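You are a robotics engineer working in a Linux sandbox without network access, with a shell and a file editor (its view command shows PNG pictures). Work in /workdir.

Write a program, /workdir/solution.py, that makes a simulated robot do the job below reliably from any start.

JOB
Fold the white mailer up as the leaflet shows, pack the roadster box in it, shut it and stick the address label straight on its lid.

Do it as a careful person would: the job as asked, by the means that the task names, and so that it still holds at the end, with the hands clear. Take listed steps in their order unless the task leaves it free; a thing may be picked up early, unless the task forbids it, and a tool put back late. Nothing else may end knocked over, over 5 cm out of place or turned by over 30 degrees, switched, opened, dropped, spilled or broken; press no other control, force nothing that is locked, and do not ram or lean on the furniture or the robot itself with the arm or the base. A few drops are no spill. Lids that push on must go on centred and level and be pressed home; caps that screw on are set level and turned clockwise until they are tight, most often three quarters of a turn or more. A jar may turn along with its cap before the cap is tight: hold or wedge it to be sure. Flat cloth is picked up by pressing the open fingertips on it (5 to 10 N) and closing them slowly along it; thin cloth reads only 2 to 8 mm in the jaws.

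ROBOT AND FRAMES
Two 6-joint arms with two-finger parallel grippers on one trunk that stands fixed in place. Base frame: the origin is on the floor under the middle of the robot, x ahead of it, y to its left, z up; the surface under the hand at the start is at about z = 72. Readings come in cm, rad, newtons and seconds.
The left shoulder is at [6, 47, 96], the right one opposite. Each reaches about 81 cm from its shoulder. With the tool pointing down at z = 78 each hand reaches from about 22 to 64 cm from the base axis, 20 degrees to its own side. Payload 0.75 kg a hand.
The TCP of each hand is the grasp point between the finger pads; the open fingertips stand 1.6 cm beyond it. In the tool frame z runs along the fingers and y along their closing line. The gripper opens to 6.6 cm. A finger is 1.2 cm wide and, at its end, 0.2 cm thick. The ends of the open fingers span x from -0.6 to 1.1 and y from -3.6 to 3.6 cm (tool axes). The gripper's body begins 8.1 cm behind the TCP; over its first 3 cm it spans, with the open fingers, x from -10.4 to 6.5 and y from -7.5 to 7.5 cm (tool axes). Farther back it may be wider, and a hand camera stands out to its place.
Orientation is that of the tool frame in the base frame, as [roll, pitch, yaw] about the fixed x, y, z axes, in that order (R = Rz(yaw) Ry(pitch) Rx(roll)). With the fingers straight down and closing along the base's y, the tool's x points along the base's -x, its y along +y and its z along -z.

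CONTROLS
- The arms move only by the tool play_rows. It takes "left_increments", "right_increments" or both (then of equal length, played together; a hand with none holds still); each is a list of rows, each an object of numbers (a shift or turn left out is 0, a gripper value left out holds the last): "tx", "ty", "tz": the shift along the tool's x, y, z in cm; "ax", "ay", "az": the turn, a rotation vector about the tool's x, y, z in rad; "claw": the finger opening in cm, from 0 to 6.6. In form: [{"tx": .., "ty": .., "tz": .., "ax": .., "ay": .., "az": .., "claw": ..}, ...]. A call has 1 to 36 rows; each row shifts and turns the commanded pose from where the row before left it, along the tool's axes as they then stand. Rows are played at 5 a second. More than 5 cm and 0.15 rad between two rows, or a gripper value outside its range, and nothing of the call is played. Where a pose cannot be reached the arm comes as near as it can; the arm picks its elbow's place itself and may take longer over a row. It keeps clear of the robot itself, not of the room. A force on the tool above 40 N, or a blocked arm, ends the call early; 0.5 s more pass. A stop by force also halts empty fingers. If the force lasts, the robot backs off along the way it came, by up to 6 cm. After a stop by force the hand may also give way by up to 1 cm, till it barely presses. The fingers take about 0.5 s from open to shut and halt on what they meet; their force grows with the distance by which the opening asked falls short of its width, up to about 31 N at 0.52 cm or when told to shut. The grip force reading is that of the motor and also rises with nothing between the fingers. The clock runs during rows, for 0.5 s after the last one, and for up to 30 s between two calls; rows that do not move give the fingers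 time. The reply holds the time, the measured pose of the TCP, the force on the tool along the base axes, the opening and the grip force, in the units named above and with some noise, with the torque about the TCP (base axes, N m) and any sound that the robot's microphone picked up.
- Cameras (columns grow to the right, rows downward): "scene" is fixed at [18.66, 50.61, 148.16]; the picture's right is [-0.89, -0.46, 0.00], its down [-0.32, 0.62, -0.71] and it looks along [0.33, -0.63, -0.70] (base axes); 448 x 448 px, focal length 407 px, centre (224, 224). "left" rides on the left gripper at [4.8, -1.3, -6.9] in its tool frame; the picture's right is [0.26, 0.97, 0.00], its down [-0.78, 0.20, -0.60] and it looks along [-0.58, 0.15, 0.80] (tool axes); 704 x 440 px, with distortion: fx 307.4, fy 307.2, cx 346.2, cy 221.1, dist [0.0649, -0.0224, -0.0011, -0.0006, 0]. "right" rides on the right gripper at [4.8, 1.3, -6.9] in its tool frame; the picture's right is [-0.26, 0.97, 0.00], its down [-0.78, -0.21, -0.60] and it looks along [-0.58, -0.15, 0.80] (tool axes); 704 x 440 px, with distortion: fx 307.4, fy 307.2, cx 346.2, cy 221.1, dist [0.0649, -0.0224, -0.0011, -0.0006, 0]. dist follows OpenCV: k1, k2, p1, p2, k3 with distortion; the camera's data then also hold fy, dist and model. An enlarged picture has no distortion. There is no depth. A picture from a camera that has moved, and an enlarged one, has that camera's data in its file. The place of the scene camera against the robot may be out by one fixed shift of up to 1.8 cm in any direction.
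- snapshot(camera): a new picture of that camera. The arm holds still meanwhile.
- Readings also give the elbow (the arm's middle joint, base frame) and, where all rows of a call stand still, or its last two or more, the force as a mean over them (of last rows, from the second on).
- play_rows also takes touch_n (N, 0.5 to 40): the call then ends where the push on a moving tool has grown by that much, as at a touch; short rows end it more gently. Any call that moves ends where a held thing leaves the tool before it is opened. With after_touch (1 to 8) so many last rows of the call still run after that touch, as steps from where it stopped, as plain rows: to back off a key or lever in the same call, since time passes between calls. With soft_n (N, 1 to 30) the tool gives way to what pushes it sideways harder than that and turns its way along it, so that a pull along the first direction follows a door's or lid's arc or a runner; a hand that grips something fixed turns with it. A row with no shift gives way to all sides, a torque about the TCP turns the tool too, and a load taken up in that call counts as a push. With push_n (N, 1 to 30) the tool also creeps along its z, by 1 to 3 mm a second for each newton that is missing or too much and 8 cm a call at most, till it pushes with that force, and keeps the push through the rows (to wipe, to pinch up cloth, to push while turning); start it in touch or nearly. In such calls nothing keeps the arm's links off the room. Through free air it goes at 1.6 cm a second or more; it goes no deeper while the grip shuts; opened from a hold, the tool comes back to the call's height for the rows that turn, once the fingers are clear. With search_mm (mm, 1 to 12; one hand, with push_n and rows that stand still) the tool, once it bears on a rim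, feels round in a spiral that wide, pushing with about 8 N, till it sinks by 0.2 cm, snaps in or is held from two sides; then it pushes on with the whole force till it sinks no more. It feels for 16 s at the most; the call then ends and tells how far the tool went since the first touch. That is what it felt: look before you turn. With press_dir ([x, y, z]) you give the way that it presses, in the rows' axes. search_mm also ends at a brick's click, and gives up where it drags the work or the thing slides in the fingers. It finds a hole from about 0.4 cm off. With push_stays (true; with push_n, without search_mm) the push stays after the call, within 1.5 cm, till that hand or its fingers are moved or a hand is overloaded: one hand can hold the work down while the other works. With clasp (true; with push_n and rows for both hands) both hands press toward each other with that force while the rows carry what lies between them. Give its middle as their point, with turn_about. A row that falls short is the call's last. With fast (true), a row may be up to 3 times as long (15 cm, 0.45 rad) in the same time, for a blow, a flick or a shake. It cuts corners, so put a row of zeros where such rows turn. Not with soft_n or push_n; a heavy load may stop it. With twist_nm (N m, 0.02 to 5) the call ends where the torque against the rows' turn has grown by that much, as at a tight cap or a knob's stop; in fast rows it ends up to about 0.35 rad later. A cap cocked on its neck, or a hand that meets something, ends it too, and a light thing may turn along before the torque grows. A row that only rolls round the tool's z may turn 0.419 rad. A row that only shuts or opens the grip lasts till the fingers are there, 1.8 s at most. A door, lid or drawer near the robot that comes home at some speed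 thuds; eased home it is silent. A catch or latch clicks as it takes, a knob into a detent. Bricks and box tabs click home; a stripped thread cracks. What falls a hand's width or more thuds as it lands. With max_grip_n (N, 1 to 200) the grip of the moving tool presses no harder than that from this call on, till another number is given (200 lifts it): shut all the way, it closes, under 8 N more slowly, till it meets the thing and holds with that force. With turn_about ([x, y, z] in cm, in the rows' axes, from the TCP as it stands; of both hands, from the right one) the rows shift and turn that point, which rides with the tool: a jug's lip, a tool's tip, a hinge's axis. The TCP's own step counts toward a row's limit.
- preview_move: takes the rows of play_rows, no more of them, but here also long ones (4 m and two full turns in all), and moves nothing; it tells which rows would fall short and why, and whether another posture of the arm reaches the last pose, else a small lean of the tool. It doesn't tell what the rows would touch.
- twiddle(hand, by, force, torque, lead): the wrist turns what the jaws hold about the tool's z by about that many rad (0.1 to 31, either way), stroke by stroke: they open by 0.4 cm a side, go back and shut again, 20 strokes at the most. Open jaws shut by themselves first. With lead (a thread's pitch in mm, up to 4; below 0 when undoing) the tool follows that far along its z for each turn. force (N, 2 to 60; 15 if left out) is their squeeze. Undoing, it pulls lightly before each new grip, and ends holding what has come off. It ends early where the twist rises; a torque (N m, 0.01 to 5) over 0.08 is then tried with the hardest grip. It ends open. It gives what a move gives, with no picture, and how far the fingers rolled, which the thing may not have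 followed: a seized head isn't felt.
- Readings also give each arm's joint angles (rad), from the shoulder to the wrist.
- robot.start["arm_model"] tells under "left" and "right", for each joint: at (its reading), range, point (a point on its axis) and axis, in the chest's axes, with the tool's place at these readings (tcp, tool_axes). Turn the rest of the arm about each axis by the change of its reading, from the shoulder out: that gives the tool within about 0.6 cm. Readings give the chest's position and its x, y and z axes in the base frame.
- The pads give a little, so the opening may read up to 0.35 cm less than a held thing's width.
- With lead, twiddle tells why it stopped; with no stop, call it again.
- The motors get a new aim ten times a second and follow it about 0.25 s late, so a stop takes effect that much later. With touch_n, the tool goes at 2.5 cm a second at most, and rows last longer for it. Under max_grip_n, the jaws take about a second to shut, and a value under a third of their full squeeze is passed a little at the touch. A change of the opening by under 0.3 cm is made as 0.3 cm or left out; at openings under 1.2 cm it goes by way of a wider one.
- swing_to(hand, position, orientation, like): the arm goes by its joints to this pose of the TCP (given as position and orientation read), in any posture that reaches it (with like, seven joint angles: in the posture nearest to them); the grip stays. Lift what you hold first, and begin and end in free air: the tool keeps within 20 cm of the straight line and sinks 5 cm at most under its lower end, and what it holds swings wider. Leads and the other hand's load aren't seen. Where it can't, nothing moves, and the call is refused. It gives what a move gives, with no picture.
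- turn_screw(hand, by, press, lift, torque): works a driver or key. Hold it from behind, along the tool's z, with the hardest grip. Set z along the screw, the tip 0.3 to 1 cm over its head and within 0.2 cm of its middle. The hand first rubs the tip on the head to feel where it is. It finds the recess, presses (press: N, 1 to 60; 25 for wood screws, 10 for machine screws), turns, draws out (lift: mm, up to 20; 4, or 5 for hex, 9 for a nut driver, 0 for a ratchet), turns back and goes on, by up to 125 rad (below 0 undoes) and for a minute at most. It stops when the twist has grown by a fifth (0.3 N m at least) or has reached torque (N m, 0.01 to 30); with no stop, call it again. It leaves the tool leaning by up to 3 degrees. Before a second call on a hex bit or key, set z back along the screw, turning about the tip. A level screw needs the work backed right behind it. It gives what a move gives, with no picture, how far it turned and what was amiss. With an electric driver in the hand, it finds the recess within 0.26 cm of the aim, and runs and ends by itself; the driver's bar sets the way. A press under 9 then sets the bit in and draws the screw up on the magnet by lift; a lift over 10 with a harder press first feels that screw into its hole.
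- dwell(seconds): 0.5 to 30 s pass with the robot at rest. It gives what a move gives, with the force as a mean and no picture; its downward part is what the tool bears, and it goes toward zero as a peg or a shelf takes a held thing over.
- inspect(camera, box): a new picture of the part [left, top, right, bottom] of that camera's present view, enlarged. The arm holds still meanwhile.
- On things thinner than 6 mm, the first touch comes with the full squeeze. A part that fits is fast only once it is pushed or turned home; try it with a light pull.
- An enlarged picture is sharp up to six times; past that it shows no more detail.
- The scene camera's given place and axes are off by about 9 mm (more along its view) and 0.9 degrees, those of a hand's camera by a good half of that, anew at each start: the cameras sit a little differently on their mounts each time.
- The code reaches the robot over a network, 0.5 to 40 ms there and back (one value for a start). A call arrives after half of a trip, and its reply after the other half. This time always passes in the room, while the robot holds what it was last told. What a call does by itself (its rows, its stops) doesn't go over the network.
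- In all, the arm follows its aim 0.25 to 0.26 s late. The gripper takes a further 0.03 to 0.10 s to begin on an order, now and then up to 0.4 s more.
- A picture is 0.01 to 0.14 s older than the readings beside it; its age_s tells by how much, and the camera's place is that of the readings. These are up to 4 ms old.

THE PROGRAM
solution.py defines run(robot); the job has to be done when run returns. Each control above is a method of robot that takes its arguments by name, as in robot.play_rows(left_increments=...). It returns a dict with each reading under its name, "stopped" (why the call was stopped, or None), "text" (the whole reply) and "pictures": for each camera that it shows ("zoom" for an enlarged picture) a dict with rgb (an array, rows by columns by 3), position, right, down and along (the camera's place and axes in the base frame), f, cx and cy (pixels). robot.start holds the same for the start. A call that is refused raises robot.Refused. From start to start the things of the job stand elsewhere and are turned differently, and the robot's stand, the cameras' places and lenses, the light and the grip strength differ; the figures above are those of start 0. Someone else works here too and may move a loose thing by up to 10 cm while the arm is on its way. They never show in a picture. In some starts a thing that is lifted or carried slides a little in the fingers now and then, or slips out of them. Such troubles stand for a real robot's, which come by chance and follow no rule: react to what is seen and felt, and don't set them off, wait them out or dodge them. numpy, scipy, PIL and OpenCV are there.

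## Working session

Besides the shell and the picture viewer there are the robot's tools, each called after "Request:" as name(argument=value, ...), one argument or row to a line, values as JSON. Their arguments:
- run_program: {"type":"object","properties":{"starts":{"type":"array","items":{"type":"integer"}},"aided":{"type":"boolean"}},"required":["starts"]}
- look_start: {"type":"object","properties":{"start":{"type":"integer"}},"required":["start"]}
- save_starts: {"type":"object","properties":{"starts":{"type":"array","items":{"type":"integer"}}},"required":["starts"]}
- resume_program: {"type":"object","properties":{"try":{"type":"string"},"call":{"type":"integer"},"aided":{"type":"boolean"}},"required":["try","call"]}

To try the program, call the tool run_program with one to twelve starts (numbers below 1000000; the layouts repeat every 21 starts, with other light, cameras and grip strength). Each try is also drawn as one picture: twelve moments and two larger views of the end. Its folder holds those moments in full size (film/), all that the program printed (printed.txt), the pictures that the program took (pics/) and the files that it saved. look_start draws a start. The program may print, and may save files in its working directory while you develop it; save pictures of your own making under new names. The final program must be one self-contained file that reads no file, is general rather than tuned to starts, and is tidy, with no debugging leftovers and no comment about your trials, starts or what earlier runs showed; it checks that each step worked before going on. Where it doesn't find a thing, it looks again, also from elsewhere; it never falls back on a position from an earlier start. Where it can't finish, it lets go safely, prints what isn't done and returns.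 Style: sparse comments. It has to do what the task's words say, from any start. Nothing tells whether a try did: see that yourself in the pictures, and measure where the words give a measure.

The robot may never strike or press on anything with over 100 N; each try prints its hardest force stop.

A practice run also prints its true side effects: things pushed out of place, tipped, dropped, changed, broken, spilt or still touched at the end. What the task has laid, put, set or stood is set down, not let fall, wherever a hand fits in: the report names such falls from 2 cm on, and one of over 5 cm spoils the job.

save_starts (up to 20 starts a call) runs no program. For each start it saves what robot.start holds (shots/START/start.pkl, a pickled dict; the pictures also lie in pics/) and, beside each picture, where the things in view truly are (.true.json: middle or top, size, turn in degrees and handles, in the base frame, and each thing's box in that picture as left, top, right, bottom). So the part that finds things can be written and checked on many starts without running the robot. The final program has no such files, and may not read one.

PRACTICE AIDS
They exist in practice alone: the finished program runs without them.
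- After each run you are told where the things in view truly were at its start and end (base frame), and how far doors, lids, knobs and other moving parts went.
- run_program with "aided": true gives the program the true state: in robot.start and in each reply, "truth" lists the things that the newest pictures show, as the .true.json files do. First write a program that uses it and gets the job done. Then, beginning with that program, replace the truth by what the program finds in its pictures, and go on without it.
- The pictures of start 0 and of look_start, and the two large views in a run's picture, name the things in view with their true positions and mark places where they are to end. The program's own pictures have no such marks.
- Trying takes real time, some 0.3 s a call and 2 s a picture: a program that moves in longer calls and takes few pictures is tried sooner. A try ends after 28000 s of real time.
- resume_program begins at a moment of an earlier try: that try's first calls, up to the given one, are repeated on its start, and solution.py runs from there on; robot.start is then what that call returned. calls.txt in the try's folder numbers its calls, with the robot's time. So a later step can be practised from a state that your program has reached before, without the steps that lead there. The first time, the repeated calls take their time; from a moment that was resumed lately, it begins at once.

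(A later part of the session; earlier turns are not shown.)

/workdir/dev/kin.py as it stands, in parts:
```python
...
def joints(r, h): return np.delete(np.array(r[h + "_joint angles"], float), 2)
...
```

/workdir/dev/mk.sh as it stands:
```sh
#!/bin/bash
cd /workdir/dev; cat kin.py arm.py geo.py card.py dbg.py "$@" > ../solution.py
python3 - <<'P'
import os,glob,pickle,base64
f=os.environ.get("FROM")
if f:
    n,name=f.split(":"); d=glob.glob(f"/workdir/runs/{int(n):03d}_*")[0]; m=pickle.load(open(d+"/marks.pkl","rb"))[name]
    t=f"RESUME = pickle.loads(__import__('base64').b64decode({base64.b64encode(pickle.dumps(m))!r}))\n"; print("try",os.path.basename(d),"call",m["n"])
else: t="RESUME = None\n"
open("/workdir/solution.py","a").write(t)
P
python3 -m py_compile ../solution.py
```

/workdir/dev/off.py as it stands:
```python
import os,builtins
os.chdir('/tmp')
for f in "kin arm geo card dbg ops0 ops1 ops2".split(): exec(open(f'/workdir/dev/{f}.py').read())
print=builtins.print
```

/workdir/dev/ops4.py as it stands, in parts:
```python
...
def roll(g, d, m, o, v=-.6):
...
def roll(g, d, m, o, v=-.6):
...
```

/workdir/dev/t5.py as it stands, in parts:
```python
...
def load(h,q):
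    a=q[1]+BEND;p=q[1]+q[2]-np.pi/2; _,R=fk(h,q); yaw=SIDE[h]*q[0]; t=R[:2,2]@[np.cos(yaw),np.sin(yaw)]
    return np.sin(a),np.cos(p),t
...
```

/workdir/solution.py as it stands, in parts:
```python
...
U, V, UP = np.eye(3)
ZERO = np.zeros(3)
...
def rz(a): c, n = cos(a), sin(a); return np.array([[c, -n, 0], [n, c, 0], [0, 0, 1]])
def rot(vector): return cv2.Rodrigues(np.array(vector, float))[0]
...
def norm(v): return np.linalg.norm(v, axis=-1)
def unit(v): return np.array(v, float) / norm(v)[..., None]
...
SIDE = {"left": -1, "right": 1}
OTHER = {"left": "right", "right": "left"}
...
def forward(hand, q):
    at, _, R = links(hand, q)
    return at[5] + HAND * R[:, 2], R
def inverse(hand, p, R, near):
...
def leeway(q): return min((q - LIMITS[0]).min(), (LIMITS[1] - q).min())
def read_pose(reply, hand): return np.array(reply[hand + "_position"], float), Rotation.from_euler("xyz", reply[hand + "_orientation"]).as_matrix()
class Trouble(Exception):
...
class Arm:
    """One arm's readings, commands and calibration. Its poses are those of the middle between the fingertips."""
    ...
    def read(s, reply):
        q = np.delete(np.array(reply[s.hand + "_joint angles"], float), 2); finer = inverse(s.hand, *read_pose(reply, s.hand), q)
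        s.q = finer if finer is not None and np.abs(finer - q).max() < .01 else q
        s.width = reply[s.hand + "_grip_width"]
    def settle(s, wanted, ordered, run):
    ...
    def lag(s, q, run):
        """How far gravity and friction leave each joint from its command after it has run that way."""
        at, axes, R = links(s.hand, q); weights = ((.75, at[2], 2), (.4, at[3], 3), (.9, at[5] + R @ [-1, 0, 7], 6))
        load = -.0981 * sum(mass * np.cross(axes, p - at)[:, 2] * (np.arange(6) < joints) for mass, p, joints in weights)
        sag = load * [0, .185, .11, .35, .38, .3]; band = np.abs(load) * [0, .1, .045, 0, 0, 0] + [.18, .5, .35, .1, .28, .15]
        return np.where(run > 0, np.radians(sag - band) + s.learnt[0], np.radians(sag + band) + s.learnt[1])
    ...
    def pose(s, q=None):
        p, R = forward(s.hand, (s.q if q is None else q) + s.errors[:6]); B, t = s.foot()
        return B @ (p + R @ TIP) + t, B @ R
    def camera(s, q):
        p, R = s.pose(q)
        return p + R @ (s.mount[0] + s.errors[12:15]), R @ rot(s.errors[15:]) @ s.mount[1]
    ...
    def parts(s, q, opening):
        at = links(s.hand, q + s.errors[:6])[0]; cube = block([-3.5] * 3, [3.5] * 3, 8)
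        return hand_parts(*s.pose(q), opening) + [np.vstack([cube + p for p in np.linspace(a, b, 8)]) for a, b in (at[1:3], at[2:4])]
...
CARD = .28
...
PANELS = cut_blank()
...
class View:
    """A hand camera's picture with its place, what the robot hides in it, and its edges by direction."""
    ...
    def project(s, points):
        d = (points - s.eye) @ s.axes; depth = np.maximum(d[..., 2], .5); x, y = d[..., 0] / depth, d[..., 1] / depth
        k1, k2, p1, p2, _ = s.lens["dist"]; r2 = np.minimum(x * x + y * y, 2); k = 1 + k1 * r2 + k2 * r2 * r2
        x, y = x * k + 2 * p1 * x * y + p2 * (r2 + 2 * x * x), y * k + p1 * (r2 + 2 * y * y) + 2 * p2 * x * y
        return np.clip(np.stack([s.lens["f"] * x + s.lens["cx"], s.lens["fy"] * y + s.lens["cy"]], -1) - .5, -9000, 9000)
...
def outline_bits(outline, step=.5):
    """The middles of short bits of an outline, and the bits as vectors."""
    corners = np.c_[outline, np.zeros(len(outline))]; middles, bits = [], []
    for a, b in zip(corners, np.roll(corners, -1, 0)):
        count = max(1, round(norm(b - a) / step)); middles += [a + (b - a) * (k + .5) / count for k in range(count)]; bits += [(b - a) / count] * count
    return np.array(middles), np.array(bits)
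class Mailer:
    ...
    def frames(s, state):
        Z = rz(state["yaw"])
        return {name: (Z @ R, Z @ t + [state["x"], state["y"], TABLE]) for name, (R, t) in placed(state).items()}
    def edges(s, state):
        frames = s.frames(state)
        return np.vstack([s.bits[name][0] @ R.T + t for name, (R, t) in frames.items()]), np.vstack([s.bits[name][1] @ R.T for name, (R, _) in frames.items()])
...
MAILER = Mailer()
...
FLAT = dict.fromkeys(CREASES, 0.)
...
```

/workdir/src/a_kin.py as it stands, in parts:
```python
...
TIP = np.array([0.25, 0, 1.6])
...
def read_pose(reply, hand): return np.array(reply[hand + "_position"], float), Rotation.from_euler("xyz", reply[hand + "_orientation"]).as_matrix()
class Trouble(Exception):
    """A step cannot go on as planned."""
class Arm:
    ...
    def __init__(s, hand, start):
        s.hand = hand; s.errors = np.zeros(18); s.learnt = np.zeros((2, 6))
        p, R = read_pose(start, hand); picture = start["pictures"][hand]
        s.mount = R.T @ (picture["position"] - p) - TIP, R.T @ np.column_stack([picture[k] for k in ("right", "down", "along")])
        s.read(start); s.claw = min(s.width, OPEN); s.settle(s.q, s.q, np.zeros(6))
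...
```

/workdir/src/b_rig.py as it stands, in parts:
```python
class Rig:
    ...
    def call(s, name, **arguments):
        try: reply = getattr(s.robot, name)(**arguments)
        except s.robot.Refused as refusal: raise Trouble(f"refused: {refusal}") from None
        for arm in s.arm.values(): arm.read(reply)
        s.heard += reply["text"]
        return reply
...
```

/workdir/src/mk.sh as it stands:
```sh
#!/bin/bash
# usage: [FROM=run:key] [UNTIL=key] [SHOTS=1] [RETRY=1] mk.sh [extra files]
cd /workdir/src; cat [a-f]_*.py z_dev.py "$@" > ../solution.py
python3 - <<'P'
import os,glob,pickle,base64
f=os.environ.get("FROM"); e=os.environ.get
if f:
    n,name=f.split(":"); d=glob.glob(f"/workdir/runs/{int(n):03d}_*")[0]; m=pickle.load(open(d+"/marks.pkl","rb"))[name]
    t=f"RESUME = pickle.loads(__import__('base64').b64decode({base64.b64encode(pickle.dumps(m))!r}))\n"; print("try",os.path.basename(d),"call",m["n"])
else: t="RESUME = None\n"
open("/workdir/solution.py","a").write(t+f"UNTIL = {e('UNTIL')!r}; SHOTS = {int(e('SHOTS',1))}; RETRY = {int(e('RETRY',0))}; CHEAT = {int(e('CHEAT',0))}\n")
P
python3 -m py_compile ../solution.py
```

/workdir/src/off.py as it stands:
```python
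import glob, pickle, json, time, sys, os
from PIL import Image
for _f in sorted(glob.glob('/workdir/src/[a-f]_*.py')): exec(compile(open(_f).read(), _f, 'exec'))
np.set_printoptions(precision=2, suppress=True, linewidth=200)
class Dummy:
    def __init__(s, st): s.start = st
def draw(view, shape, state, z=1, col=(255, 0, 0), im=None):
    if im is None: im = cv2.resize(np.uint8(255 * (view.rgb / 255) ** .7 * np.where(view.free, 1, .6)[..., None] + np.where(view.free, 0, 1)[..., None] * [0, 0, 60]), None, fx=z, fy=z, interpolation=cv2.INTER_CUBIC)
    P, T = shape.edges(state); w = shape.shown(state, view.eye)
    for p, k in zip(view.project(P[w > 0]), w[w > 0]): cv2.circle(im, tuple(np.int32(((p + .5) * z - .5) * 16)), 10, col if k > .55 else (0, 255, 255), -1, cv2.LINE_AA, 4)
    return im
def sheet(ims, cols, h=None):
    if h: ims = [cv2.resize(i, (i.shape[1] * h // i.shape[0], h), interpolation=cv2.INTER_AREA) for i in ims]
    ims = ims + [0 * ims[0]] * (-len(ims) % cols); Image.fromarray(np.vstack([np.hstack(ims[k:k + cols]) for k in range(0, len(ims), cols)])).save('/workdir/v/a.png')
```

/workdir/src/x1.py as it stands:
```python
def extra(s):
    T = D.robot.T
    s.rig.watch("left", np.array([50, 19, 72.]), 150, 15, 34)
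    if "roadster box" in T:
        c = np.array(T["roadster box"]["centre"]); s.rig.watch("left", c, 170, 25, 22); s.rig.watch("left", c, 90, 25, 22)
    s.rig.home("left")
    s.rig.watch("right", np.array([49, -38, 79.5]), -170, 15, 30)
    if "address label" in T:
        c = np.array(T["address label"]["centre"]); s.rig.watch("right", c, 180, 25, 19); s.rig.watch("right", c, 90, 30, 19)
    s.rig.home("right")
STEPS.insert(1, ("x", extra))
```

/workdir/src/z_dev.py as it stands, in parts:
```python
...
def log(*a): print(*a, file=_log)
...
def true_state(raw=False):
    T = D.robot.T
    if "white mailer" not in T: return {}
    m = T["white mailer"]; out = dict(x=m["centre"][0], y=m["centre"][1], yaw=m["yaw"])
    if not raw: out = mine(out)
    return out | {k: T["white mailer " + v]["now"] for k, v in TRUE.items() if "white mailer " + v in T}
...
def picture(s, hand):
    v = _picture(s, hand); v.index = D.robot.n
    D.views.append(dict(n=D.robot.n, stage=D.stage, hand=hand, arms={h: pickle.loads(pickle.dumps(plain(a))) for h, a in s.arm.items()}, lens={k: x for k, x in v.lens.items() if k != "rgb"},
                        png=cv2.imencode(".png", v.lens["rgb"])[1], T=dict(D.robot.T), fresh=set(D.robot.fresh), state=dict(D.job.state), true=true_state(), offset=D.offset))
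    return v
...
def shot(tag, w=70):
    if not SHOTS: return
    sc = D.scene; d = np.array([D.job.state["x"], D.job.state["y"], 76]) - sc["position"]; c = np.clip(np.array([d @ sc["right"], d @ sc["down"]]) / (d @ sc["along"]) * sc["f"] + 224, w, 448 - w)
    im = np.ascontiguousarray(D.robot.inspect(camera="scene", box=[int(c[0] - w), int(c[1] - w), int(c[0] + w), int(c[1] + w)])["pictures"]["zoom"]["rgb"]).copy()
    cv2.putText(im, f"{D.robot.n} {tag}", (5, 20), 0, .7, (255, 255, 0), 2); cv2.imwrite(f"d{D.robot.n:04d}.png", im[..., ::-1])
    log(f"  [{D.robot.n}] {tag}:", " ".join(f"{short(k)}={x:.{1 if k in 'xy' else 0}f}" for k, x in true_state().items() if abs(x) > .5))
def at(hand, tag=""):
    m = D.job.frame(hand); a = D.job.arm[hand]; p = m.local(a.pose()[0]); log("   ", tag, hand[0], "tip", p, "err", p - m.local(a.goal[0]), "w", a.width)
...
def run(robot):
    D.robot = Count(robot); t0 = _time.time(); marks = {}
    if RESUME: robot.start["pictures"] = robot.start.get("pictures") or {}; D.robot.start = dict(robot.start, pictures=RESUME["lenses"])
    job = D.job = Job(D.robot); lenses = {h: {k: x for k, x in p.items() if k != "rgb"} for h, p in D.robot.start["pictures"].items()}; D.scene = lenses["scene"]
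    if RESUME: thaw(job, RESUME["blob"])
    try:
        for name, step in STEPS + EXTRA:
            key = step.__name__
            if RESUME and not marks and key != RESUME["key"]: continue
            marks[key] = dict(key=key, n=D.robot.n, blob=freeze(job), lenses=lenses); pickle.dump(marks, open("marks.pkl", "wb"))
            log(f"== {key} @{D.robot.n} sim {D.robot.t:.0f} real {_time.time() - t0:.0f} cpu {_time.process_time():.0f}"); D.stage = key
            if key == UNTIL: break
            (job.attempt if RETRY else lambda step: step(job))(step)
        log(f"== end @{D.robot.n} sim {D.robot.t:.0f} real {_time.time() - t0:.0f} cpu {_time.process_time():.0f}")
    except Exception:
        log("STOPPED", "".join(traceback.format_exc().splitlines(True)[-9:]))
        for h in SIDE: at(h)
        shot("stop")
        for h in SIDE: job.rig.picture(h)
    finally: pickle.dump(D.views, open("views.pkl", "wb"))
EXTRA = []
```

```bash
cd /workdir; for d in $(ls -d runs/* | tail -4); do echo $d; cat $d/log.txt; done
```

```text
runs/099_start0
== survey @0 sim 0 real 0 cpu 1
STOPPED     try: reply = getattr(s.robot, name)(**arguments)
                 ~~~~~~~~~~~~~~~~~~~~~~^^^^^^^^^^^^^
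  File "solution.py", line 582, in call
    s.n += 1; s.note(r)
              ~~~~~~^^^
  File "solution.py", line 577, in note
    new = {t["name"]: t for t in r.get("truth", [])}; s.T.update(new); s.fresh = set(new); s.t = r["t"]
                                                                                                 ~^^^^^
KeyError: 't'

     l tip [ 5.38  2.8  25.61] err [ 0.03 -0.05 -0.27] w 6.6
     r tip [36.57 -8.46 23.02] err [0.07 0.04 0.02] w 6.6
runs/099_start18
== survey @0 sim 0 real 0 cpu 0
STOPPED     try: reply = getattr(s.robot, name)(**arguments)
                 ~~~~~~~~~~~~~~~~~~~~~~^^^^^^^^^^^^^
  File "solution.py", line 582, in call
    s.n += 1; s.note(r)
              ~~~~~~^^^
  File "solution.py", line 577, in note
    new = {t["name"]: t for t in r.get("truth", [])}; s.T.update(new); s.fresh = set(new); s.t = r["t"]
                                                                                                 ~^^^^^
KeyError: 't'

     l tip [ 5.14  3.17 26.14] err [-0.13  0.17  0.32] w 6.59
     r tip [36.52 -8.46 22.94] err [ 0.02  0.04 -0.06] w 6.59
runs/099_start5
== survey @0 sim 0 real 0 cpu 1
STOPPED     try: reply = getattr(s.robot, name)(**arguments)
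                 ~~~~~~~~~~~~~~~~~~~~~~^^^^^^^^^^^^^
  File "solution.py", line 582, in call
    s.n += 1; s.note(r)
              ~~~~~~^^^
  File "solution.py", line 577, in note
    new = {t["name"]: t for t in r.get("truth", [])}; s.T.update(new); s.fresh = set(new); s.t = r["t"]
                                                                                                 ~^^^^^
KeyError: 't'

     l tip [ 5.43  2.88 25.81] err [-0.04  0.01 -0.02] w 6.59
     r tip [36.53 -8.56 22.94] err [ 0.03 -0.06 -0.06] w 6.59
runs/099_start8
== survey @0 sim 0 real 0 cpu 1
STOPPED     try: reply = getattr(s.robot, name)(**arguments)
                 ~~~~~~~~~~~~~~~~~~~~~~^^^^^^^^^^^^^
  File "solution.py", line 582, in call
    s.n += 1; s.note(r)
              ~~~~~~^^^
  File "solution.py", line 577, in note
    new = {t["name"]: t for t in r.get("truth", [])}; s.T.update(new); s.fresh = set(new); s.t = r["t"]
                                                                                                 ~^^^^^
KeyError: 't'

     l tip [ 5.22  2.89 25.85] err [0.04 0.   0.01] w 6.61
     r tip [36.55 -8.5  22.91] err [ 0.05 -0.   -0.09] w 6.61
```

```bash
cd /workdir/src; sed -i 's/s.t = r\["t"\]/s.t = r.get("t", s.t)/' z_dev.py; python3 - <<'E'
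t=open('z_dev.py').read()
t=t.replace('''        for h in SIDE: at(h)
        shot("stop")
        for h in SIDE: job.rig.picture(h)
''','''        try:
            for h in SIDE: at(h)
            shot("stop")
            for h in SIDE: job.rig.picture(h)
        except Exception as e: log(repr(e))
''')
open('z_dev.py','w').write(t)
E
cat > dry.py <<'E'
"""Dry run: ideal arms, flat-shaded pictures, no physics. exec after off.py"""
from scipy.spatial import cKDTree
LAY = pickle.load(open('/workdir/dev/lay.pkl', 'rb'))
class Fake:
    class Refused(Exception): pass
    def __init__(s, n):
        s.start = pickle.load(open(f'/workdir/shots/{n}/start.pkl', 'rb')); s.L = LAY[n]; s.model = {h: Arm(h, s.start) for h in SIDE}
        s.q = {h: a.q.copy() for h, a in s.model.items()}; s.cmd = {h: forward(h, s.q[h]) for h in SIDE}; s.w = dict.fromkeys(SIDE, 6.6); s.t = 0; s.calls = 0; s.pics = 0; s.stats = {}; s.job = None; s.pinch = .25
        m = s.L['white mailer']; s.state = FLAT | dict(x=m['centre'][0], y=m['centre'][1], yaw=m['yaw'])
        b = s.L['roadster box']; s.box = dict(x=b['centre'][0], y=b['centre'][1], yaw=b['yaw']); b = s.L['address label']; s.label = dict(x=b['centre'][0], y=b['centre'][1], yaw=b['yaw']); s.tag = ''
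    def note(s, k, v):
        if v < s.stats.get(k, (99,))[0]: s.stats[k] = round(float(v), 1), s.tag
    def check(s, h):
        a = s.job.arm[h]; parts = a.parts(s.q[h], s.w[h]); P = np.vstack(parts); B = np.vstack(parts[2:]); o = OTHER[h]; k = h[0] + ':'
        s.note(k + 'stand', np.maximum(P[:, 0] - 18, P[:, 2] - 83.5)[np.abs(P[:, 1]) < 40].min(initial=99)); s.note(k + 'bodyz', B[:, 2].min() - 72); s.note(k + 'lim', leeway(s.q[h]) * 10)
        s.note('arms', cKDTree(np.vstack(s.job.arm[o].parts(s.q[o], s.w[o]))).query(P[::2])[0].min())
        L = (P - [s.label['x'], s.label['y'], 72]) @ rz(s.label['yaw']); s.note(k + 'feeder', norm(np.maximum(np.abs(L - [0, 4.3 + (s.tag in ('peel',)) * 1, 3.75]) - [6, 5.9, 3.75], 0)).min())
        L = (B - [s.box['x'], s.box['y'], 72]) @ rz(s.box['yaw']); s.note(k + 'box', norm(np.maximum(np.abs(L - [0, 0, 1.7]) - [5, 2.2, 1.7], 0)).min())
        s.note(k + 'leaflet', np.maximum(61 + (P[:, 2] - 72) * .3 - P[:, 0], P[:, 2] - 99).min())
        E = MAILER.edges(s.job.state)[0][::3]; s.note(k + 'card', cKDTree(E).query(B[::2])[0].min())
        if s.swinging: s.note(k + 'swingcard', cKDTree(E).query(P[::2])[0].min())
    def reply(s, **more):
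        s.calls += 1; r = dict(t=s.t, stopped=None, text='')
        for h in SIDE:
            q = s.q[h]; p, R = forward(h, q); r |= {h + '_position': p, h + '_orientation': Rotation.from_matrix(R).as_euler('xyz'), h + '_joint angles': np.insert(q, 2, 0), h + '_grip_width': max(s.w[h], s.pinch), h + '_force': ZERO}
        return r | more
    def play_rows(s, left_increments=(), right_increments=(), **o):
        rows = dict(left=left_increments, right=right_increments); n = max(map(len, rows.values())); assert 0 < n <= 36; s.swinging = False
        if 'touch_n' in o: n = n // 3
        for i in range(n):
            for h in SIDE:
                if not rows[h]: continue
                r = rows[h][i]; p, R = s.cmd[h]; d = np.array([r.get(k, 0) for k in ('tx', 'ty', 'tz')]); a = np.array([r.get(k, 0) for k in ('ax', 'ay', 'az')])
                assert norm(d) <= 5 and norm(a) <= .15 and 0 <= r.get('claw', 0) <= 6.6; json.dumps(r)
                s.cmd[h] = p + R @ d, R @ rot(a); s.w[h] = r.get('claw', s.w[h]); q = inverse(h, *s.cmd[h], s.q[h]); assert q is not None
                arm = s.job.arm[h]; q = q + arm.lag(q, np.zeros(6)) / 2 + arm.lag(q, np.ones(6)) / 2
                s.note(h[0] + ':jump', 10 - 10 * np.abs(q - s.q[h]).max()); s.q[h] = q; s.check(h)
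        s.t += n / 5 + .5
        return s.reply(stopped='touch, as was asked' if 'touch_n' in o else None)
    def swing_to(s, hand, position, orientation, like):
        s.cmd[hand] = np.array(position), Rotation.from_euler('xyz', orientation).as_matrix(); q1 = np.delete(like, 2); q0 = s.q[hand]; arm = s.job.arm[hand]; q1 = q1 + arm.lag(q1, q1 - q0)
        s.swinging = np.abs(q1 - q0).max() > .1
        for k in np.linspace(0, 1, 2 + int(np.abs(q1 - q0).max() / .12)): s.q[hand] = q0 + (q1 - q0) * k; s.check(hand)
        s.t += 1 + np.abs(q1 - q0).max(); return s.reply()
    def dwell(s, seconds): s.t += seconds; return s.reply()
    def snapshot(s, camera):
        s.pics += 1; lens = dict(s.start['pictures'][camera]); v = View.__new__(View); v.lens = lens; v.eye, v.axes = s.model[camera].camera(s.q[camera]); faces = []
        for name, (R, t) in MAILER.frames(s.state).items():
            P = outline_bits(PANELS[name][3])[0] + CARD * UP; P = np.c_[PANELS[name][3], np.full(len(PANELS[name][3]), CARD)]; P = np.vstack([np.linspace(a, b, 6) for a, b in zip(P, np.roll(P, -1, 0))])
            faces.append((P @ R.T + t, np.array([215, 215, 210]) * (.65 + .35 * abs(R[:, 2] @ unit([.2, .4, 1])))))
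        def cuboid(pose, c, half, col):
            for k in range(3):
                for sg in (-1, 1):
                    P = np.roll([[sg, -1, -1], [sg, -1, 1], [sg, 1, 1], [sg, 1, -1]], k, 1) * half + c; faces.append((P @ rz(pose['yaw']).T + [pose['x'], pose['y'], 72], np.array(col) * (1 - .15 * (2 - k))))
        cuboid(s.box, [0, 0, 1.7], [5, 2.2, 1.7], [220, 180, 20]); cuboid(s.label, [0, 4.3, 3.7], [6, 5.9, 3.7], [45, 45, 55]); faces.sort(key=lambda f: -norm(f[0].mean(0) - v.eye)); cuboid(s.label, [0, 0, 7.5], [3, 4, 0], [230, 230, 230])
        im = np.zeros((440, 704, 3), np.uint8) + np.uint8([190, 160, 115])
        for P, col in faces:
            if ((P - v.eye) @ v.axes[:, 2]).min() > 1: cv2.fillPoly(im, [np.int32(v.project(P) * 16)], tuple(map(float, col)), cv2.LINE_AA, 4)
        r = s.reply(pictures={camera: lens | dict(rgb=im)}); del r['t']; return r
    def inspect(s, camera, box): return s.reply(pictures=dict(zoom=dict(rgb=np.zeros((50, 50, 3), np.uint8))))
    def report(s, name):
        lim = dict(stand=1, bodyz=1, lim=1, arms=2.5, feeder=2, box=2, leaflet=2, card=1.2, swingcard=2.5, jump=6)
        print(f'{name}: calls {s.calls} pics {s.pics} t {s.t:.0f}', {k: v for k, v in s.stats.items() if v[0] < lim[k.split(':')[-1]]}); s.stats = {}
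E
cat > dry1.py <<'E'
exec(open('/workdir/src/off.py').read()); exec(open('/workdir/src/dry.py').read())
os.chdir('/tmp'); G={}; exec(open('/workdir/solution.py').read(),G)
f=Fake(int(sys.argv[1]) if sys.argv[1:] else 8)
J=G['Job']; i0=J.__init__
def init(s,r): i0(s,r); f.job=s
J.__init__=init
g0=J.gauge
def gauge(s,*a):
    if s.layouts: f.state=dict(s.state)
    g0(s,*a); f.report('gauge')
J.gauge=gauge
G['run'](f); print(open('log.txt').read())
E
./mk.sh x1.py; time python3 dry1.py
```

```text
gauge: calls 16 pics 6 t 28 {}
== survey @0 sim 0 real 0 cpu 1
  calibrate [0.3 0.2 0.3 0.6 0.3 0.3] off [0. 0.] yaw -85.3 0.3s
== extra @16 sim 28 real 5 cpu 6
== lay_out @22 sim 36 real 6 cpu 7
STOPPED Traceback (most recent call last):
  File "<string>", line 647, in run
  File "<string>", line 647, in <lambda>
  File "<string>", line 562, in lay_out
  File "<string>", line 559, in press_down
  File "<string>", line 532, in move
  File "<string>", line 197, in move
Trouble: the right hand did not get there

     l tip [40.37 -8.51 23.01] err [ 0.   -0.    0.01] w 6.6
     r tip [ 1.59  0.4  -2.78] err [ 1.59 -1.6  -3.27] w 6.6
  [27] stop: 

real	0m7.019s
user	0m6.911s
sys	0m0.288s
```

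```bash
cd /workdir/src; sed -i "s/^f=Fake/G['STIFFNESS']=1e6\nf=Fake/" dry1.py; time python3 dry1.py 8 | tail -8
```

```text
gauge: calls 74 pics 22 t 118 {}
== survey @0 sim 0 real 0 cpu 1
  calibrate [0.3 0.2 0.3 0.6 0.3 0.3] off [0. 0.] yaw -85.3 0.2s
== extra @16 sim 28 real 4 cpu 5
== lay_out @22 sim 36 real 5 cpu 5
  calibrate [1.1 0.7 0.5 1.1 1.1 0.7 0.7 0.5 0.8 0.8 1.2 0.4 0.7 0.5 0.6 0.7 0.8 0.7 0.2 0.6] off [0. 0.] yaw -90.1 1.1s
== end @74 sim 118 real 9 cpu 11

real	0m9.953s
user	0m10.217s
sys	0m0.426s
```

Request:
run_program(
  starts=[8,18],
  aided=true,
)

```text
start 8: the program ran to its end; ended at 7 s after 6 calls; force stops 0; side effects: none; picture: runs/100_start8/film.png
truly, at the start (base frame, cm): white mailer middle [37.9, -1.5, 72.1], turned -85.0 degrees; roadster box middle [53.6, 31.9, 73.7], turned 41.0 degrees; white mailer inside top [38.3, -1.5, 72.3], turned -85.0 degrees; address label middle [52.9, -34.6, 79.5], turned -79.0 degrees; white mailer left outer wall middle [36.9, 9.7, 72.1], turned to -0.0 degrees (shut 90.0, open 0.0); white mailer left wall top middle [36.6, 12.4, 72.1], turned to 0.0 degrees (shut 90.0, open 0.0); white mailer left front ear middle [29.4, 8.5, 72.1], turned to -0.0 degrees (shut 90.0, open 0.0); white mailer left inner wall middle [36.4, 15.1, 72.1], turned to 0.0 degrees (shut 90.0, open 0.0); white mailer left back ear middle [44.4, 9.9, 72.1], turned to 0.0 degrees (shut 90.0, open 0.0); white mailer right front ear middle [31.3, -12.9, 72.1], turned to -0.0 degrees (shut 90.0, open 0.0); white mailer front wall middle [30.3, -2.2, 72.1], turned to 0.0 degrees (shut 90.0, open 0.0); white mailer right outer wall middle [38.9, -12.7, 72.1], turned to -0.0 degrees (shut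 90.0, open 0.0); white mailer right wall top middle [39.1, -15.4, 72.1], turned to 0.0 degrees (shut 90.0, open 0.0); white mailer right inner wall middle [39.4, -18.1, 72.1], turned to 0.0 degrees (shut 90.0, open 0.0); white mailer back wall middle [45.5, -0.8, 72.1], turned to -0.0 degrees (shut 90.0, open 0.0); white mailer left lid wing middle [52.2, 9.2, 72.1], turned to 0.0 degrees (shut 90.0, open 0.0)
truly, at the end (base frame, cm): white mailer middle [37.9, -1.5, 72.1], turned -85.0 degrees; roadster box middle [53.6, 31.9, 73.7], turned 41.0 degrees; white mailer inside top [38.3, -1.5, 72.3], turned -85.0 degrees; address label middle [52.9, -34.6, 79.5], turned -79.0 degrees; white mailer left outer wall middle [36.9, 9.7, 72.1], turned to -0.0 degrees (shut 90.0, open 0.0); white mailer back wall middle [45.5, -0.8, 72.1], turned to -0.0 degrees (shut 90.0, open 0.0); white mailer front wall middle [30.3, -2.2, 72.1], turned to 0.0 degrees (shut 90.0, open 0.0); white mailer left wall top middle [36.6, 12.4, 72.1], turned to 0.0 degrees (shut 90.0, open 0.0); white mailer left back ear middle [44.4, 9.9, 72.1], turned to 0.0 degrees (shut 90.0, open 0.0); white mailer left front ear middle [29.4, 8.5, 72.1], turned to -0.0 degrees (shut 90.0, open 0.0); white mailer left inner wall middle [36.4, 15.1, 72.1], turned to 0.0 degrees (shut 90.0, open 0.0); white mailer lid middle [53.0, -0.2, 72.1], turned to -0.0 degrees (shut 90.0, open 0.0); white mailer right outer wall middle [38.9, -12.7, 72.1], turned to -0.0 degrees (shut 90.0, open 0.0); white mailer left lid wing middle [52.2, 9.2, 72.1], turned to 0.0 degrees (shut 90.0, open 0.0); white mailer right back ear middle [46.3, -11.5, 72.1], turned to 0.0 degrees (shut 90.0, open 0.0); white mailer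 right front ear middle [31.3, -12.9, 72.1], turned to -0.0 degrees (shut 90.0, open 0.0)
truly, parts that move: white mailer left outer wall turns from 90 (shut) to 0 (open) degrees: -0 at the start, -0 to -0 on the way, -0 at the end; white mailer left wall top turns from 90 (shut) to 0 (open) degrees: 0 at the start, 0 to 0 on the way, 0 at the end; white mailer left front ear turns from 90 (shut) to 0 (open) degrees: -0 at the start, -0 to -0 on the way, -0 at the end; white mailer left inner wall turns from 90 (shut) to 0 (open) degrees: 0 at the start, 0 to 0 on the way, 0 at the end; white mailer left back ear turns from 90 (shut) to 0 (open) degrees: 0 at the start, 0 to 0 on the way, 0 at the end; white mailer right front ear turns from 90 (shut) to 0 (open) degrees: -0 at the start, -0 to -0 on the way, -0 at the end; white mailer front wall turns from 90 (shut) to 0 (open) degrees: 0 at the start, 0 to 0 on the way, 0 at the end; white mailer right outer wall turns from 90 (shut) to 0 (open) degrees: -0 at the start, -0 to -0 on the way, -0 at the end

start 18: the program ran to its end; ended at 7 s after 6 calls; force stops 0; side effects: none; picture: runs/100_start18/film.png
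truly, at the start (base frame, cm): white mailer middle [32.9, -2.8, 72.1], turned -75.0 degrees; roadster box middle [56.7, 20.3, 73.7], turned -138.0 degrees; white mailer inside top [33.3, -2.7, 72.3], turned -75.0 degrees; address label middle [52.7, -31.3, 79.5], turned -125.0 degrees; white mailer right inner wall middle [37.3, -18.9, 72.1], turned to 0.0 degrees (shut 90.0, open 0.0); white mailer right wall top middle [36.6, -16.3, 72.1], turned to 0.0 degrees (shut 90.0, open 0.0); white mailer right outer wall middle [35.9, -13.6, 72.1], turned to -0.0 degrees (shut 90.0, open 0.0); white mailer right back ear middle [43.0, -11.2, 72.1], turned to 0.0 degrees (shut 90.0, open 0.0); white mailer right front ear middle [28.5, -15.1, 72.1], turned to -0.0 degrees (shut 90.0, open 0.0); white mailer right lid wing middle [50.1, -7.8, 72.1], turned to 0.0 degrees (shut 90.0, open 0.0); white mailer back wall middle [40.3, -0.8, 72.1], turned to -0.0 degrees (shut 90.0, open 0.0); white mailer front wall middle [25.5, -4.8, 72.1], turned to 0.0 degrees (shut 90.0, open 0.0); white mailer left inner wall middle [28.5, 13.3, 72.1], turned to 0.0 degrees (shut 90.0, open 0.0); white mailer left wall top middle [29.2, 10.7, 72.1], turned to 0.0 degrees (shut 90.0, open 0.0); label feeder middle [56.2, -33.8, 75.7], turned -125.0 degrees; white mailer left outer wall middle [29.9, 8.1, 72.1], turned to -0.0 degrees (shut 90.0, open 0.0)
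truly, at the end (base frame, cm): white mailer middle [32.9, -2.8, 72.1], turned -75.0 degrees; roadster box middle [56.7, 20.3, 73.7], turned -138.0 degrees; white mailer inside top [33.3, -2.7, 72.3], turned -75.0 degrees; address label middle [52.7, -31.3, 79.5], turned -125.0 degrees; white mailer back wall middle [40.3, -0.8, 72.1], turned to -0.0 degrees (shut 90.0, open 0.0); white mailer left back ear middle [37.3, 9.6, 72.1], turned to 0.0 degrees (shut 90.0, open 0.0); white mailer left outer wall middle [29.9, 8.1, 72.1], turned to -0.0 degrees (shut 90.0, open 0.0); white mailer lid middle [47.5, 1.2, 72.1], turned to -0.0 degrees (shut 90.0, open 0.0); white mailer left lid wing middle [45.2, 10.3, 72.1], turned to 0.0 degrees (shut 90.0, open 0.0); white mailer left wall top middle [29.2, 10.7, 72.1], turned to 0.0 degrees (shut 90.0, open 0.0); white mailer left inner wall middle [28.5, 13.3, 72.1], turned to 0.0 degrees (shut 90.0, open 0.0); white mailer front wall middle [25.5, -4.8, 72.1], turned to 0.0 degrees (shut 90.0, open 0.0); white mailer left front ear middle [22.8, 5.6, 72.1], turned to -0.0 degrees (shut 90.0, open 0.0); white mailer right back ear middle [43.0, -11.2, 72.1], turned to 0.0 degrees (shut 90.0, open 0.0); white mailer right lid wing middle [50.1, -7.8, 72.1], turned to 0.0 degrees (shut 90.0, open 0.0); white mailer right outer wall middle [35.9, -13.6, 72.1], turned to -0.0 degrees (shut 90.0, open 0.0)
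truly, parts that move: white mailer right inner wall turns from 90 (shut) to 0 (open) degrees: 0 at the start, 0 to 0 on the way, 0 at the end; white mailer right wall top turns from 90 (shut) to 0 (open) degrees: 0 at the start, 0 to 0 on the way, 0 at the end; white mailer right outer wall turns from 90 (shut) to 0 (open) degrees: -0 at the start, -0 to -0 on the way, -0 at the end; white mailer right back ear turns from 90 (shut) to 0 (open) degrees: 0 at the start, 0 to 0 on the way, 0 at the end; white mailer right front ear turns from 90 (shut) to 0 (open) degrees: -0 at the start, -0 to -0 on the way, -0 at the end; white mailer right lid wing turns from 90 (shut) to 0 (open) degrees: 0 at the start, 0 to 0 on the way, 0 at the end; white mailer back wall turns from 90 (shut) to 0 (open) degrees: -0 at the start, -0 to -0 on the way, -0 at the end; white mailer front wall turns from 90 (shut) to 0 (open) degrees: 0 at the start, 0 to 0 on the way, 0 at the end
```

```bash
cd /workdir; for d in $(ls -d runs/* | tail -2); do echo $d; cat $d/log.txt; done
```

```text
runs/100_start18
== survey @0 sim 0 real 0 cpu 1
STOPPED     def picture(s, hand): return View(s, hand, s.call("snapshot", camera=hand)["pictures"][hand])
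                                               ~~~~~~^^^^^^^^^^^^^^^^^^^^^^^^^
  File "solution.py", line 143, in call
    for arm in s.arm.values(): arm.read(reply)
                               ~~~~~~~~^^^^^^^
  File "solution.py", line 93, in read
    q = np.delete(np.array(reply[s.hand + "_joint angles"], float), 2); finer = inverse(s.hand, *read_pose(reply, s.hand), q)
                           ~~~~~^^^^^^^^^^^^^^^^^^^^^^^^^^
KeyError: 'left_joint angles'

     l tip [ 5.12  3.15 26.13] err [-0.15  0.15  0.31] w 6.59
     r tip [36.5  -8.46 22.93] err [ 0.    0.04 -0.07] w 6.59
  [5] stop: x=32.9 y=-2.8 yaw=-75
KeyError('left_joint angles')
runs/100_start8
== survey @0 sim 0 real 0 cpu 1
STOPPED     def picture(s, hand): return View(s, hand, s.call("snapshot", camera=hand)["pictures"][hand])
                                               ~~~~~~^^^^^^^^^^^^^^^^^^^^^^^^^
  File "solution.py", line 143, in call
    for arm in s.arm.values(): arm.read(reply)
                               ~~~~~~~~^^^^^^^
  File "solution.py", line 93, in read
    q = np.delete(np.array(reply[s.hand + "_joint angles"], float), 2); finer = inverse(s.hand, *read_pose(reply, s.hand), q)
                           ~~~~~^^^^^^^^^^^^^^^^^^^^^^^^^^
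KeyError: 'left_joint angles'

     l tip [ 5.2   2.89 25.81] err [ 0.03  0.01 -0.03] w 6.61
     r tip [36.55 -8.5  22.91] err [ 0.05 -0.   -0.09] w 6.61
  [5] stop: x=37.9 y=-1.5 yaw=-85
KeyError('left_joint angles')
```

```bash
cd /workdir/src; python3 - <<'E'
t=open('b_rig.py').read()
t=t.replace('''    def picture(s, hand): return View(s, hand, s.call("snapshot", camera=hand)["pictures"][hand])''','''    def picture(s, hand):
        arm = s.arm[hand]; picture = s.robot.snapshot(camera=hand)["pictures"][hand]; R = camera_axes(picture) @ arm.mount[1].T
        arm.sharpen(picture["position"] - R @ (arm.mount[0] + TIP), R)
        return View(s, hand, picture)''')
open('b_rig.py','w').write(t)
t=open('a_kin.py').read()
t=t.replace('''R.T @ np.column_stack([picture[k] for k in ("right", "down", "along")])''','R.T @ camera_axes(picture)')
t=t.replace('''class Trouble''','''def camera_axes(picture): return Rotation.from_matrix(np.column_stack([picture[k] for k in ("right", "down", "along")])).as_matrix()
class Trouble''')
t=t.replace('''        q = np.delete(np.array(reply[s.hand + "_joint angles"], float), 2); finer = inverse(s.hand, *read_pose(reply, s.hand), q)
        s.q = finer if finer is not None and np.abs(finer - q).max() < .01 else q
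        s.width = reply[s.hand + "_grip_width"]
''','''        s.q = np.delete(np.array(reply[s.hand + "_joint angles"], float), 2); s.width = reply[s.hand + "_grip_width"]
        s.sharpen(*read_pose(reply, s.hand))
    def sharpen(s, p, R):
        """The tool's pose is read more finely than the joints."""
        q = inverse(s.hand, p, R, s.q)
        if q is not None and np.abs(q - s.q).max() < .02: s.q = q
''')
open('a_kin.py','w').write(t)
t=open('dry.py').read()
t=t.replace("r = s.reply(pictures={camera: lens | dict(rgb=im)}); del r['t']; return r","s.calls += 1; return dict(text='', stopped=None, pictures={camera: lens | dict(rgb=im, position=v.eye, **dict(zip(('right', 'down', 'along'), v.axes.T)))})")
t=t.replace("return s.reply(pictures=dict(zoom=dict(rgb=np.zeros((50, 50, 3), np.uint8))))","return dict(text='', stopped=None, pictures=dict(zoom=dict(rgb=np.zeros((50, 50, 3), np.uint8))))")
open('dry.py','w').write(t)
E
grep -n "def took" -A12 ../dev/arm.py; grep -n "def sync" -A8 ../dev/arm.py; grep -n "def swing" -A14 ../dev/arm.py;  grep -n "def touch" -A14 ../dev/arm.py; ./mk.sh x1.py; python3 dry1.py 8 | tail -3
```

```text
57:    def took(s, r):
58-        s.last = r
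59-        for a in s.arm.values(): a.read(r)
60-        return r
61-    def move(s, speed=10., free=True, wait=0, carry=False, **kw):
62-        paths = {h: kw.pop(h) for h in SIDE if h in kw}
63-        n = max(len(p) for p in paths.values())
64-        pts = {h: [] for h in paths}; leg = []
65-        cur = {h: (*s.arm[h].goal, s.arm[h].claw, s.arm[h].f) for h in paths}
66-        for i in range(n):
67-            nxt = {}
68-            for h, path in paths.items():
69-                w = path[min(i, len(path) - 1)]
166:    def sync(s, h): s.swing_joints(h, s.arm[h].q.copy())
157:    def swing(s, h, p, R, claw=None, f=None, then=()):
158-        s.swing_joints(h, s.posture(h, [(p, R), *then])); s.arm[h].goal = p, R
159-        if claw is not None: s.arm[h].claw = claw
160:    def swing_joints(s, h, q):
161-        a = s.arm[h]; run = q - a.q; lag = a.lag(q); qc = q - np.where(run > 0, lag[0], lag[1]); cmd = fk(h, qc)
162-        r = s.took(s.robot.swing_to(hand=h, position=cmd[0].tolist(), orientation=Rot.from_matrix(cmd[1]).as_euler("xyz").tolist(), like=np.insert(qc, 2, 0).tolist()))
163-        if r["stopped"]: raise Stopped(r["stopped"])
164-        a.cmd, a.qc, a.qd, a.run, a.goal, a.f, a.ff = cmd, qc, q, run, a.pose(q), ZERO, np.zeros(6)
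165-        DATA.append((h, a.qc.copy(), a.q.copy(), a.run.copy(), a.qd.copy(), a.force.copy(), -1))
166-    def sync(s, h): s.swing_joints(h, s.arm[h].q.copy())
109:    def touch(s, h, way, most, force=3., speed=1.5):
110-        """Moves straight on till the tool meets something, and tells whether it did."""
111-        a = s.arm[h]; p, R = a.cmd; n = int(np.ceil(most * 5 / speed))
112-        r = s.took(s.robot.play_rows(**{h + "_increments": [dict(zip(KEYS, map(float, R.T @ way * most / n)))] * n}, touch_n=force))
113-        if r["stopped"] and "as was asked" not in r["stopped"]: raise Stopped(r["stopped"])
114-        a.run = a.q - a.qd; a.qd = a.q.copy(); a.goal = a.pose()
115-        a.qc = a.q - np.where(a.run > 0, *a.lag(a.q)); a.cmd = fk(h, a.qc)
116-        return bool(r["stopped"])
117-    def jaws(s, h, claw, rows=3, **kw):
118-        s.arm[h].claw = claw
119-        s.took(s.robot.play_rows(**{h + "_increments": [dict(claw=claw)] * rows}, **kw))
120-        return s.arm[h].width
121-    def aloft(s, h, p, R):
122-        """The same tool pose, high enough for the wrist to turn freely."""
123-        w = p - 21.6 * R[:, 2] - shoulder(h); up = max(0, s.high - w[2])
  calibrate [1.1 0.7 0.5 1.1 1.1 0.7 0.7 0.5 0.5 0.8 1.1 0.4 0.6 0.5 0.7 0.8 0.8 0.6 0.4 0.6] off [0. 0.] yaw -90.1 1.1s
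== end @74 sim 118 real 12 cpu 13
```

Request:
run_program(
  starts=[8],
  aided=true,
)

```text
start 8: the program ran to its end; ended at 127 s after 90 calls; force stops 0; side effects: none; picture: runs/101_start8/film.png
truly, at the start (base frame, cm): white mailer middle [37.9, -1.5, 72.1], turned -85.0 degrees; roadster box middle [53.6, 31.9, 73.7], turned 41.0 degrees; white mailer inside top [38.3, -1.5, 72.3], turned -85.0 degrees; address label middle [52.9, -34.6, 79.5], turned -79.0 degrees; white mailer left outer wall middle [36.9, 9.7, 72.1], turned to -0.0 degrees (shut 90.0, open 0.0); white mailer left wall top middle [36.6, 12.4, 72.1], turned to 0.0 degrees (shut 90.0, open 0.0); white mailer left front ear middle [29.4, 8.5, 72.1], turned to -0.0 degrees (shut 90.0, open 0.0); white mailer left inner wall middle [36.4, 15.1, 72.1], turned to 0.0 degrees (shut 90.0, open 0.0); white mailer left back ear middle [44.4, 9.9, 72.1], turned to 0.0 degrees (shut 90.0, open 0.0); white mailer right front ear middle [31.3, -12.9, 72.1], turned to -0.0 degrees (shut 90.0, open 0.0); white mailer front wall middle [30.3, -2.2, 72.1], turned to 0.0 degrees (shut 90.0, open 0.0); white mailer right outer wall middle [38.9, -12.7, 72.1], turned to -0.0 degrees (shut 90.0, open 0.0); white mailer right wall top middle [39.1, -15.4, 72.1], turned to 0.0 degrees (shut 90.0, open 0.0); white mailer right inner wall middle [39.4, -18.1, 72.1], turned to 0.0 degrees (shut 90.0, open 0.0); white mailer back wall middle [45.5, -0.8, 72.1], turned to -0.0 degrees (shut 90.0, open 0.0); white mailer left lid wing middle [52.2, 9.2, 72.1], turned to 0.0 degrees (shut 90.0, open 0.0)
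truly, at the end (base frame, cm): white mailer middle [35.9, -1.9, 72.1], turned -86.0 degrees; roadster box middle [53.6, 31.9, 73.7], turned 41.0 degrees; white mailer inside top [36.3, -1.8, 72.3], turned -86.0 degrees; address label middle [52.9, -34.6, 79.5], turned -79.0 degrees; white mailer right inner wall middle [37.0, -18.5, 72.2], turned to -0.0 degrees (shut 90.0, open 0.0); white mailer right wall top middle [36.8, -15.8, 72.2], turned to -0.0 degrees (shut 90.0, open 0.0); white mailer left inner wall middle [34.8, 14.8, 72.2], turned to -0.0 degrees (shut 90.0, open 0.0); white mailer right front ear middle [29.1, -13.1, 72.2], turned to 0.0 degrees (shut 90.0, open 0.0); white mailer right outer wall middle [36.6, -13.1, 72.2], turned to 0.1 degrees (shut 90.0, open 0.0); white mailer left wall top middle [35.0, 12.1, 72.2], turned to -0.0 degrees (shut 90.0, open 0.0); label feeder middle [57.1, -33.7, 75.7], turned -79.0 degrees; white mailer left front ear middle [27.7, 8.4, 72.2], turned to 0.0 degrees (shut 90.0, open 0.0); white mailer left outer wall middle [35.1, 9.4, 72.2], turned to 0.0 degrees (shut 90.0, open 0.0); white mailer right back ear middle [44.1, -12.1, 72.2], turned to 0.0 degrees (shut 90.0, open 0.0); white mailer left back ear middle [42.7, 9.4, 72.2], turned to 0.0 degrees (shut 90.0, open 0.0); white mailer front wall middle [28.3, -2.4, 72.2], turned to 0.2 degrees (shut 90.0, open 0.0)
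truly, parts that move: white mailer left outer wall turns from 90 (shut) to 0 (open) degrees: -0 at the start, -0 to -0 on the way, 0 at the end; white mailer left wall top turns from 90 (shut) to 0 (open) degrees: 0 at the start, 0 to 0 on the way, -0 at the end; white mailer left front ear turns from 90 (shut) to 0 (open) degrees: -0 at the start, -0 to -0 on the way, 0 at the end; white mailer left inner wall turns from 90 (shut) to 0 (open) degrees: 0 at the start, 0 to 0 on the way, -0 at the end; white mailer left back ear turns from 90 (shut) to 0 (open) degrees: 0 at the start, 0 to 0 on the way, 0 at the end; white mailer right front ear turns from 90 (shut) to 0 (open) degrees: -0 at the start, -0 to -0 on the way, 0 at the end; white mailer front wall turns from 90 (shut) to 0 (open) degrees: 0 at the start, 0 to 0.2 on the way, 0.2 at the end; white mailer right outer wall turns from 90 (shut) to 0 (open) degrees: -0 at the start, -0 to 0.1 on the way, 0.1 at the end
```

```bash
cd /workdir; for d in $(ls -d runs/* | tail -1); do echo $d; cat $d/log.txt; done
```

```text
runs/101_start8
== survey @0 sim 0 real 0 cpu 1
  no sighting left (60, 25, 32, -1.5) 8
  calibrate [0.8 0.4 0.4 0.8 0.5 0.4] off [-0.61  0.  ] yaw -0.4 0.4s
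== extra @18 sim 30 real 27 cpu 6
== lay_out @36 sim 52 real 46 cpu 8
  calibrate [1.3 1.4 1.5 1.3 1.1 1.2 1.4 0.9 1.8 1.1 1.3 1.7 1.5 1.3 1.9 1.4 1.2 2.2 1.4 1.9] off [-0.19  0.1 ] yaw -0.7 0.7s
== end @90 sim 127 real 112 cpu 13
```

```bash
cd /workdir/src; cat >> off.py <<'E'
def rundir(n=None):
    ds = sorted(glob.glob('/workdir/runs/*'), key=os.path.getmtime)
    return ds[-1] if n is None else glob.glob(f'/workdir/runs/{n:03d}_*' if isinstance(n, int) else f'/workdir/runs/{n}')[0]
def records(n=None): return pickle.load(open(rundir(n) + '/views.pkl', 'rb'))
def load(r):
    rig = Dummy(None); rig.arm = {}
    for h, d in r['arms'].items(): a = rig.arm[h] = Arm.__new__(Arm); vars(a).update(d)
    return View(rig, r['hand'], r['lens'] | dict(rgb=cv2.imdecode(r['png'], 1)))
def tagged(im, t): im = np.ascontiguousarray(im); cv2.putText(im, t, (5, 20), 0, .7, (255, 255, 0), 2); return im
def raw(r): return tagged(cv2.imdecode(r['png'], 1), f"{r['n']} {r['hand'][0]} {r['stage']}")
E
python3 - <<'E'
exec(open('/workdir/src/off.py').read())
R=records(); sheet([raw(r) for r in R[:13]],4,235)
E
```

```text
(no output)
```

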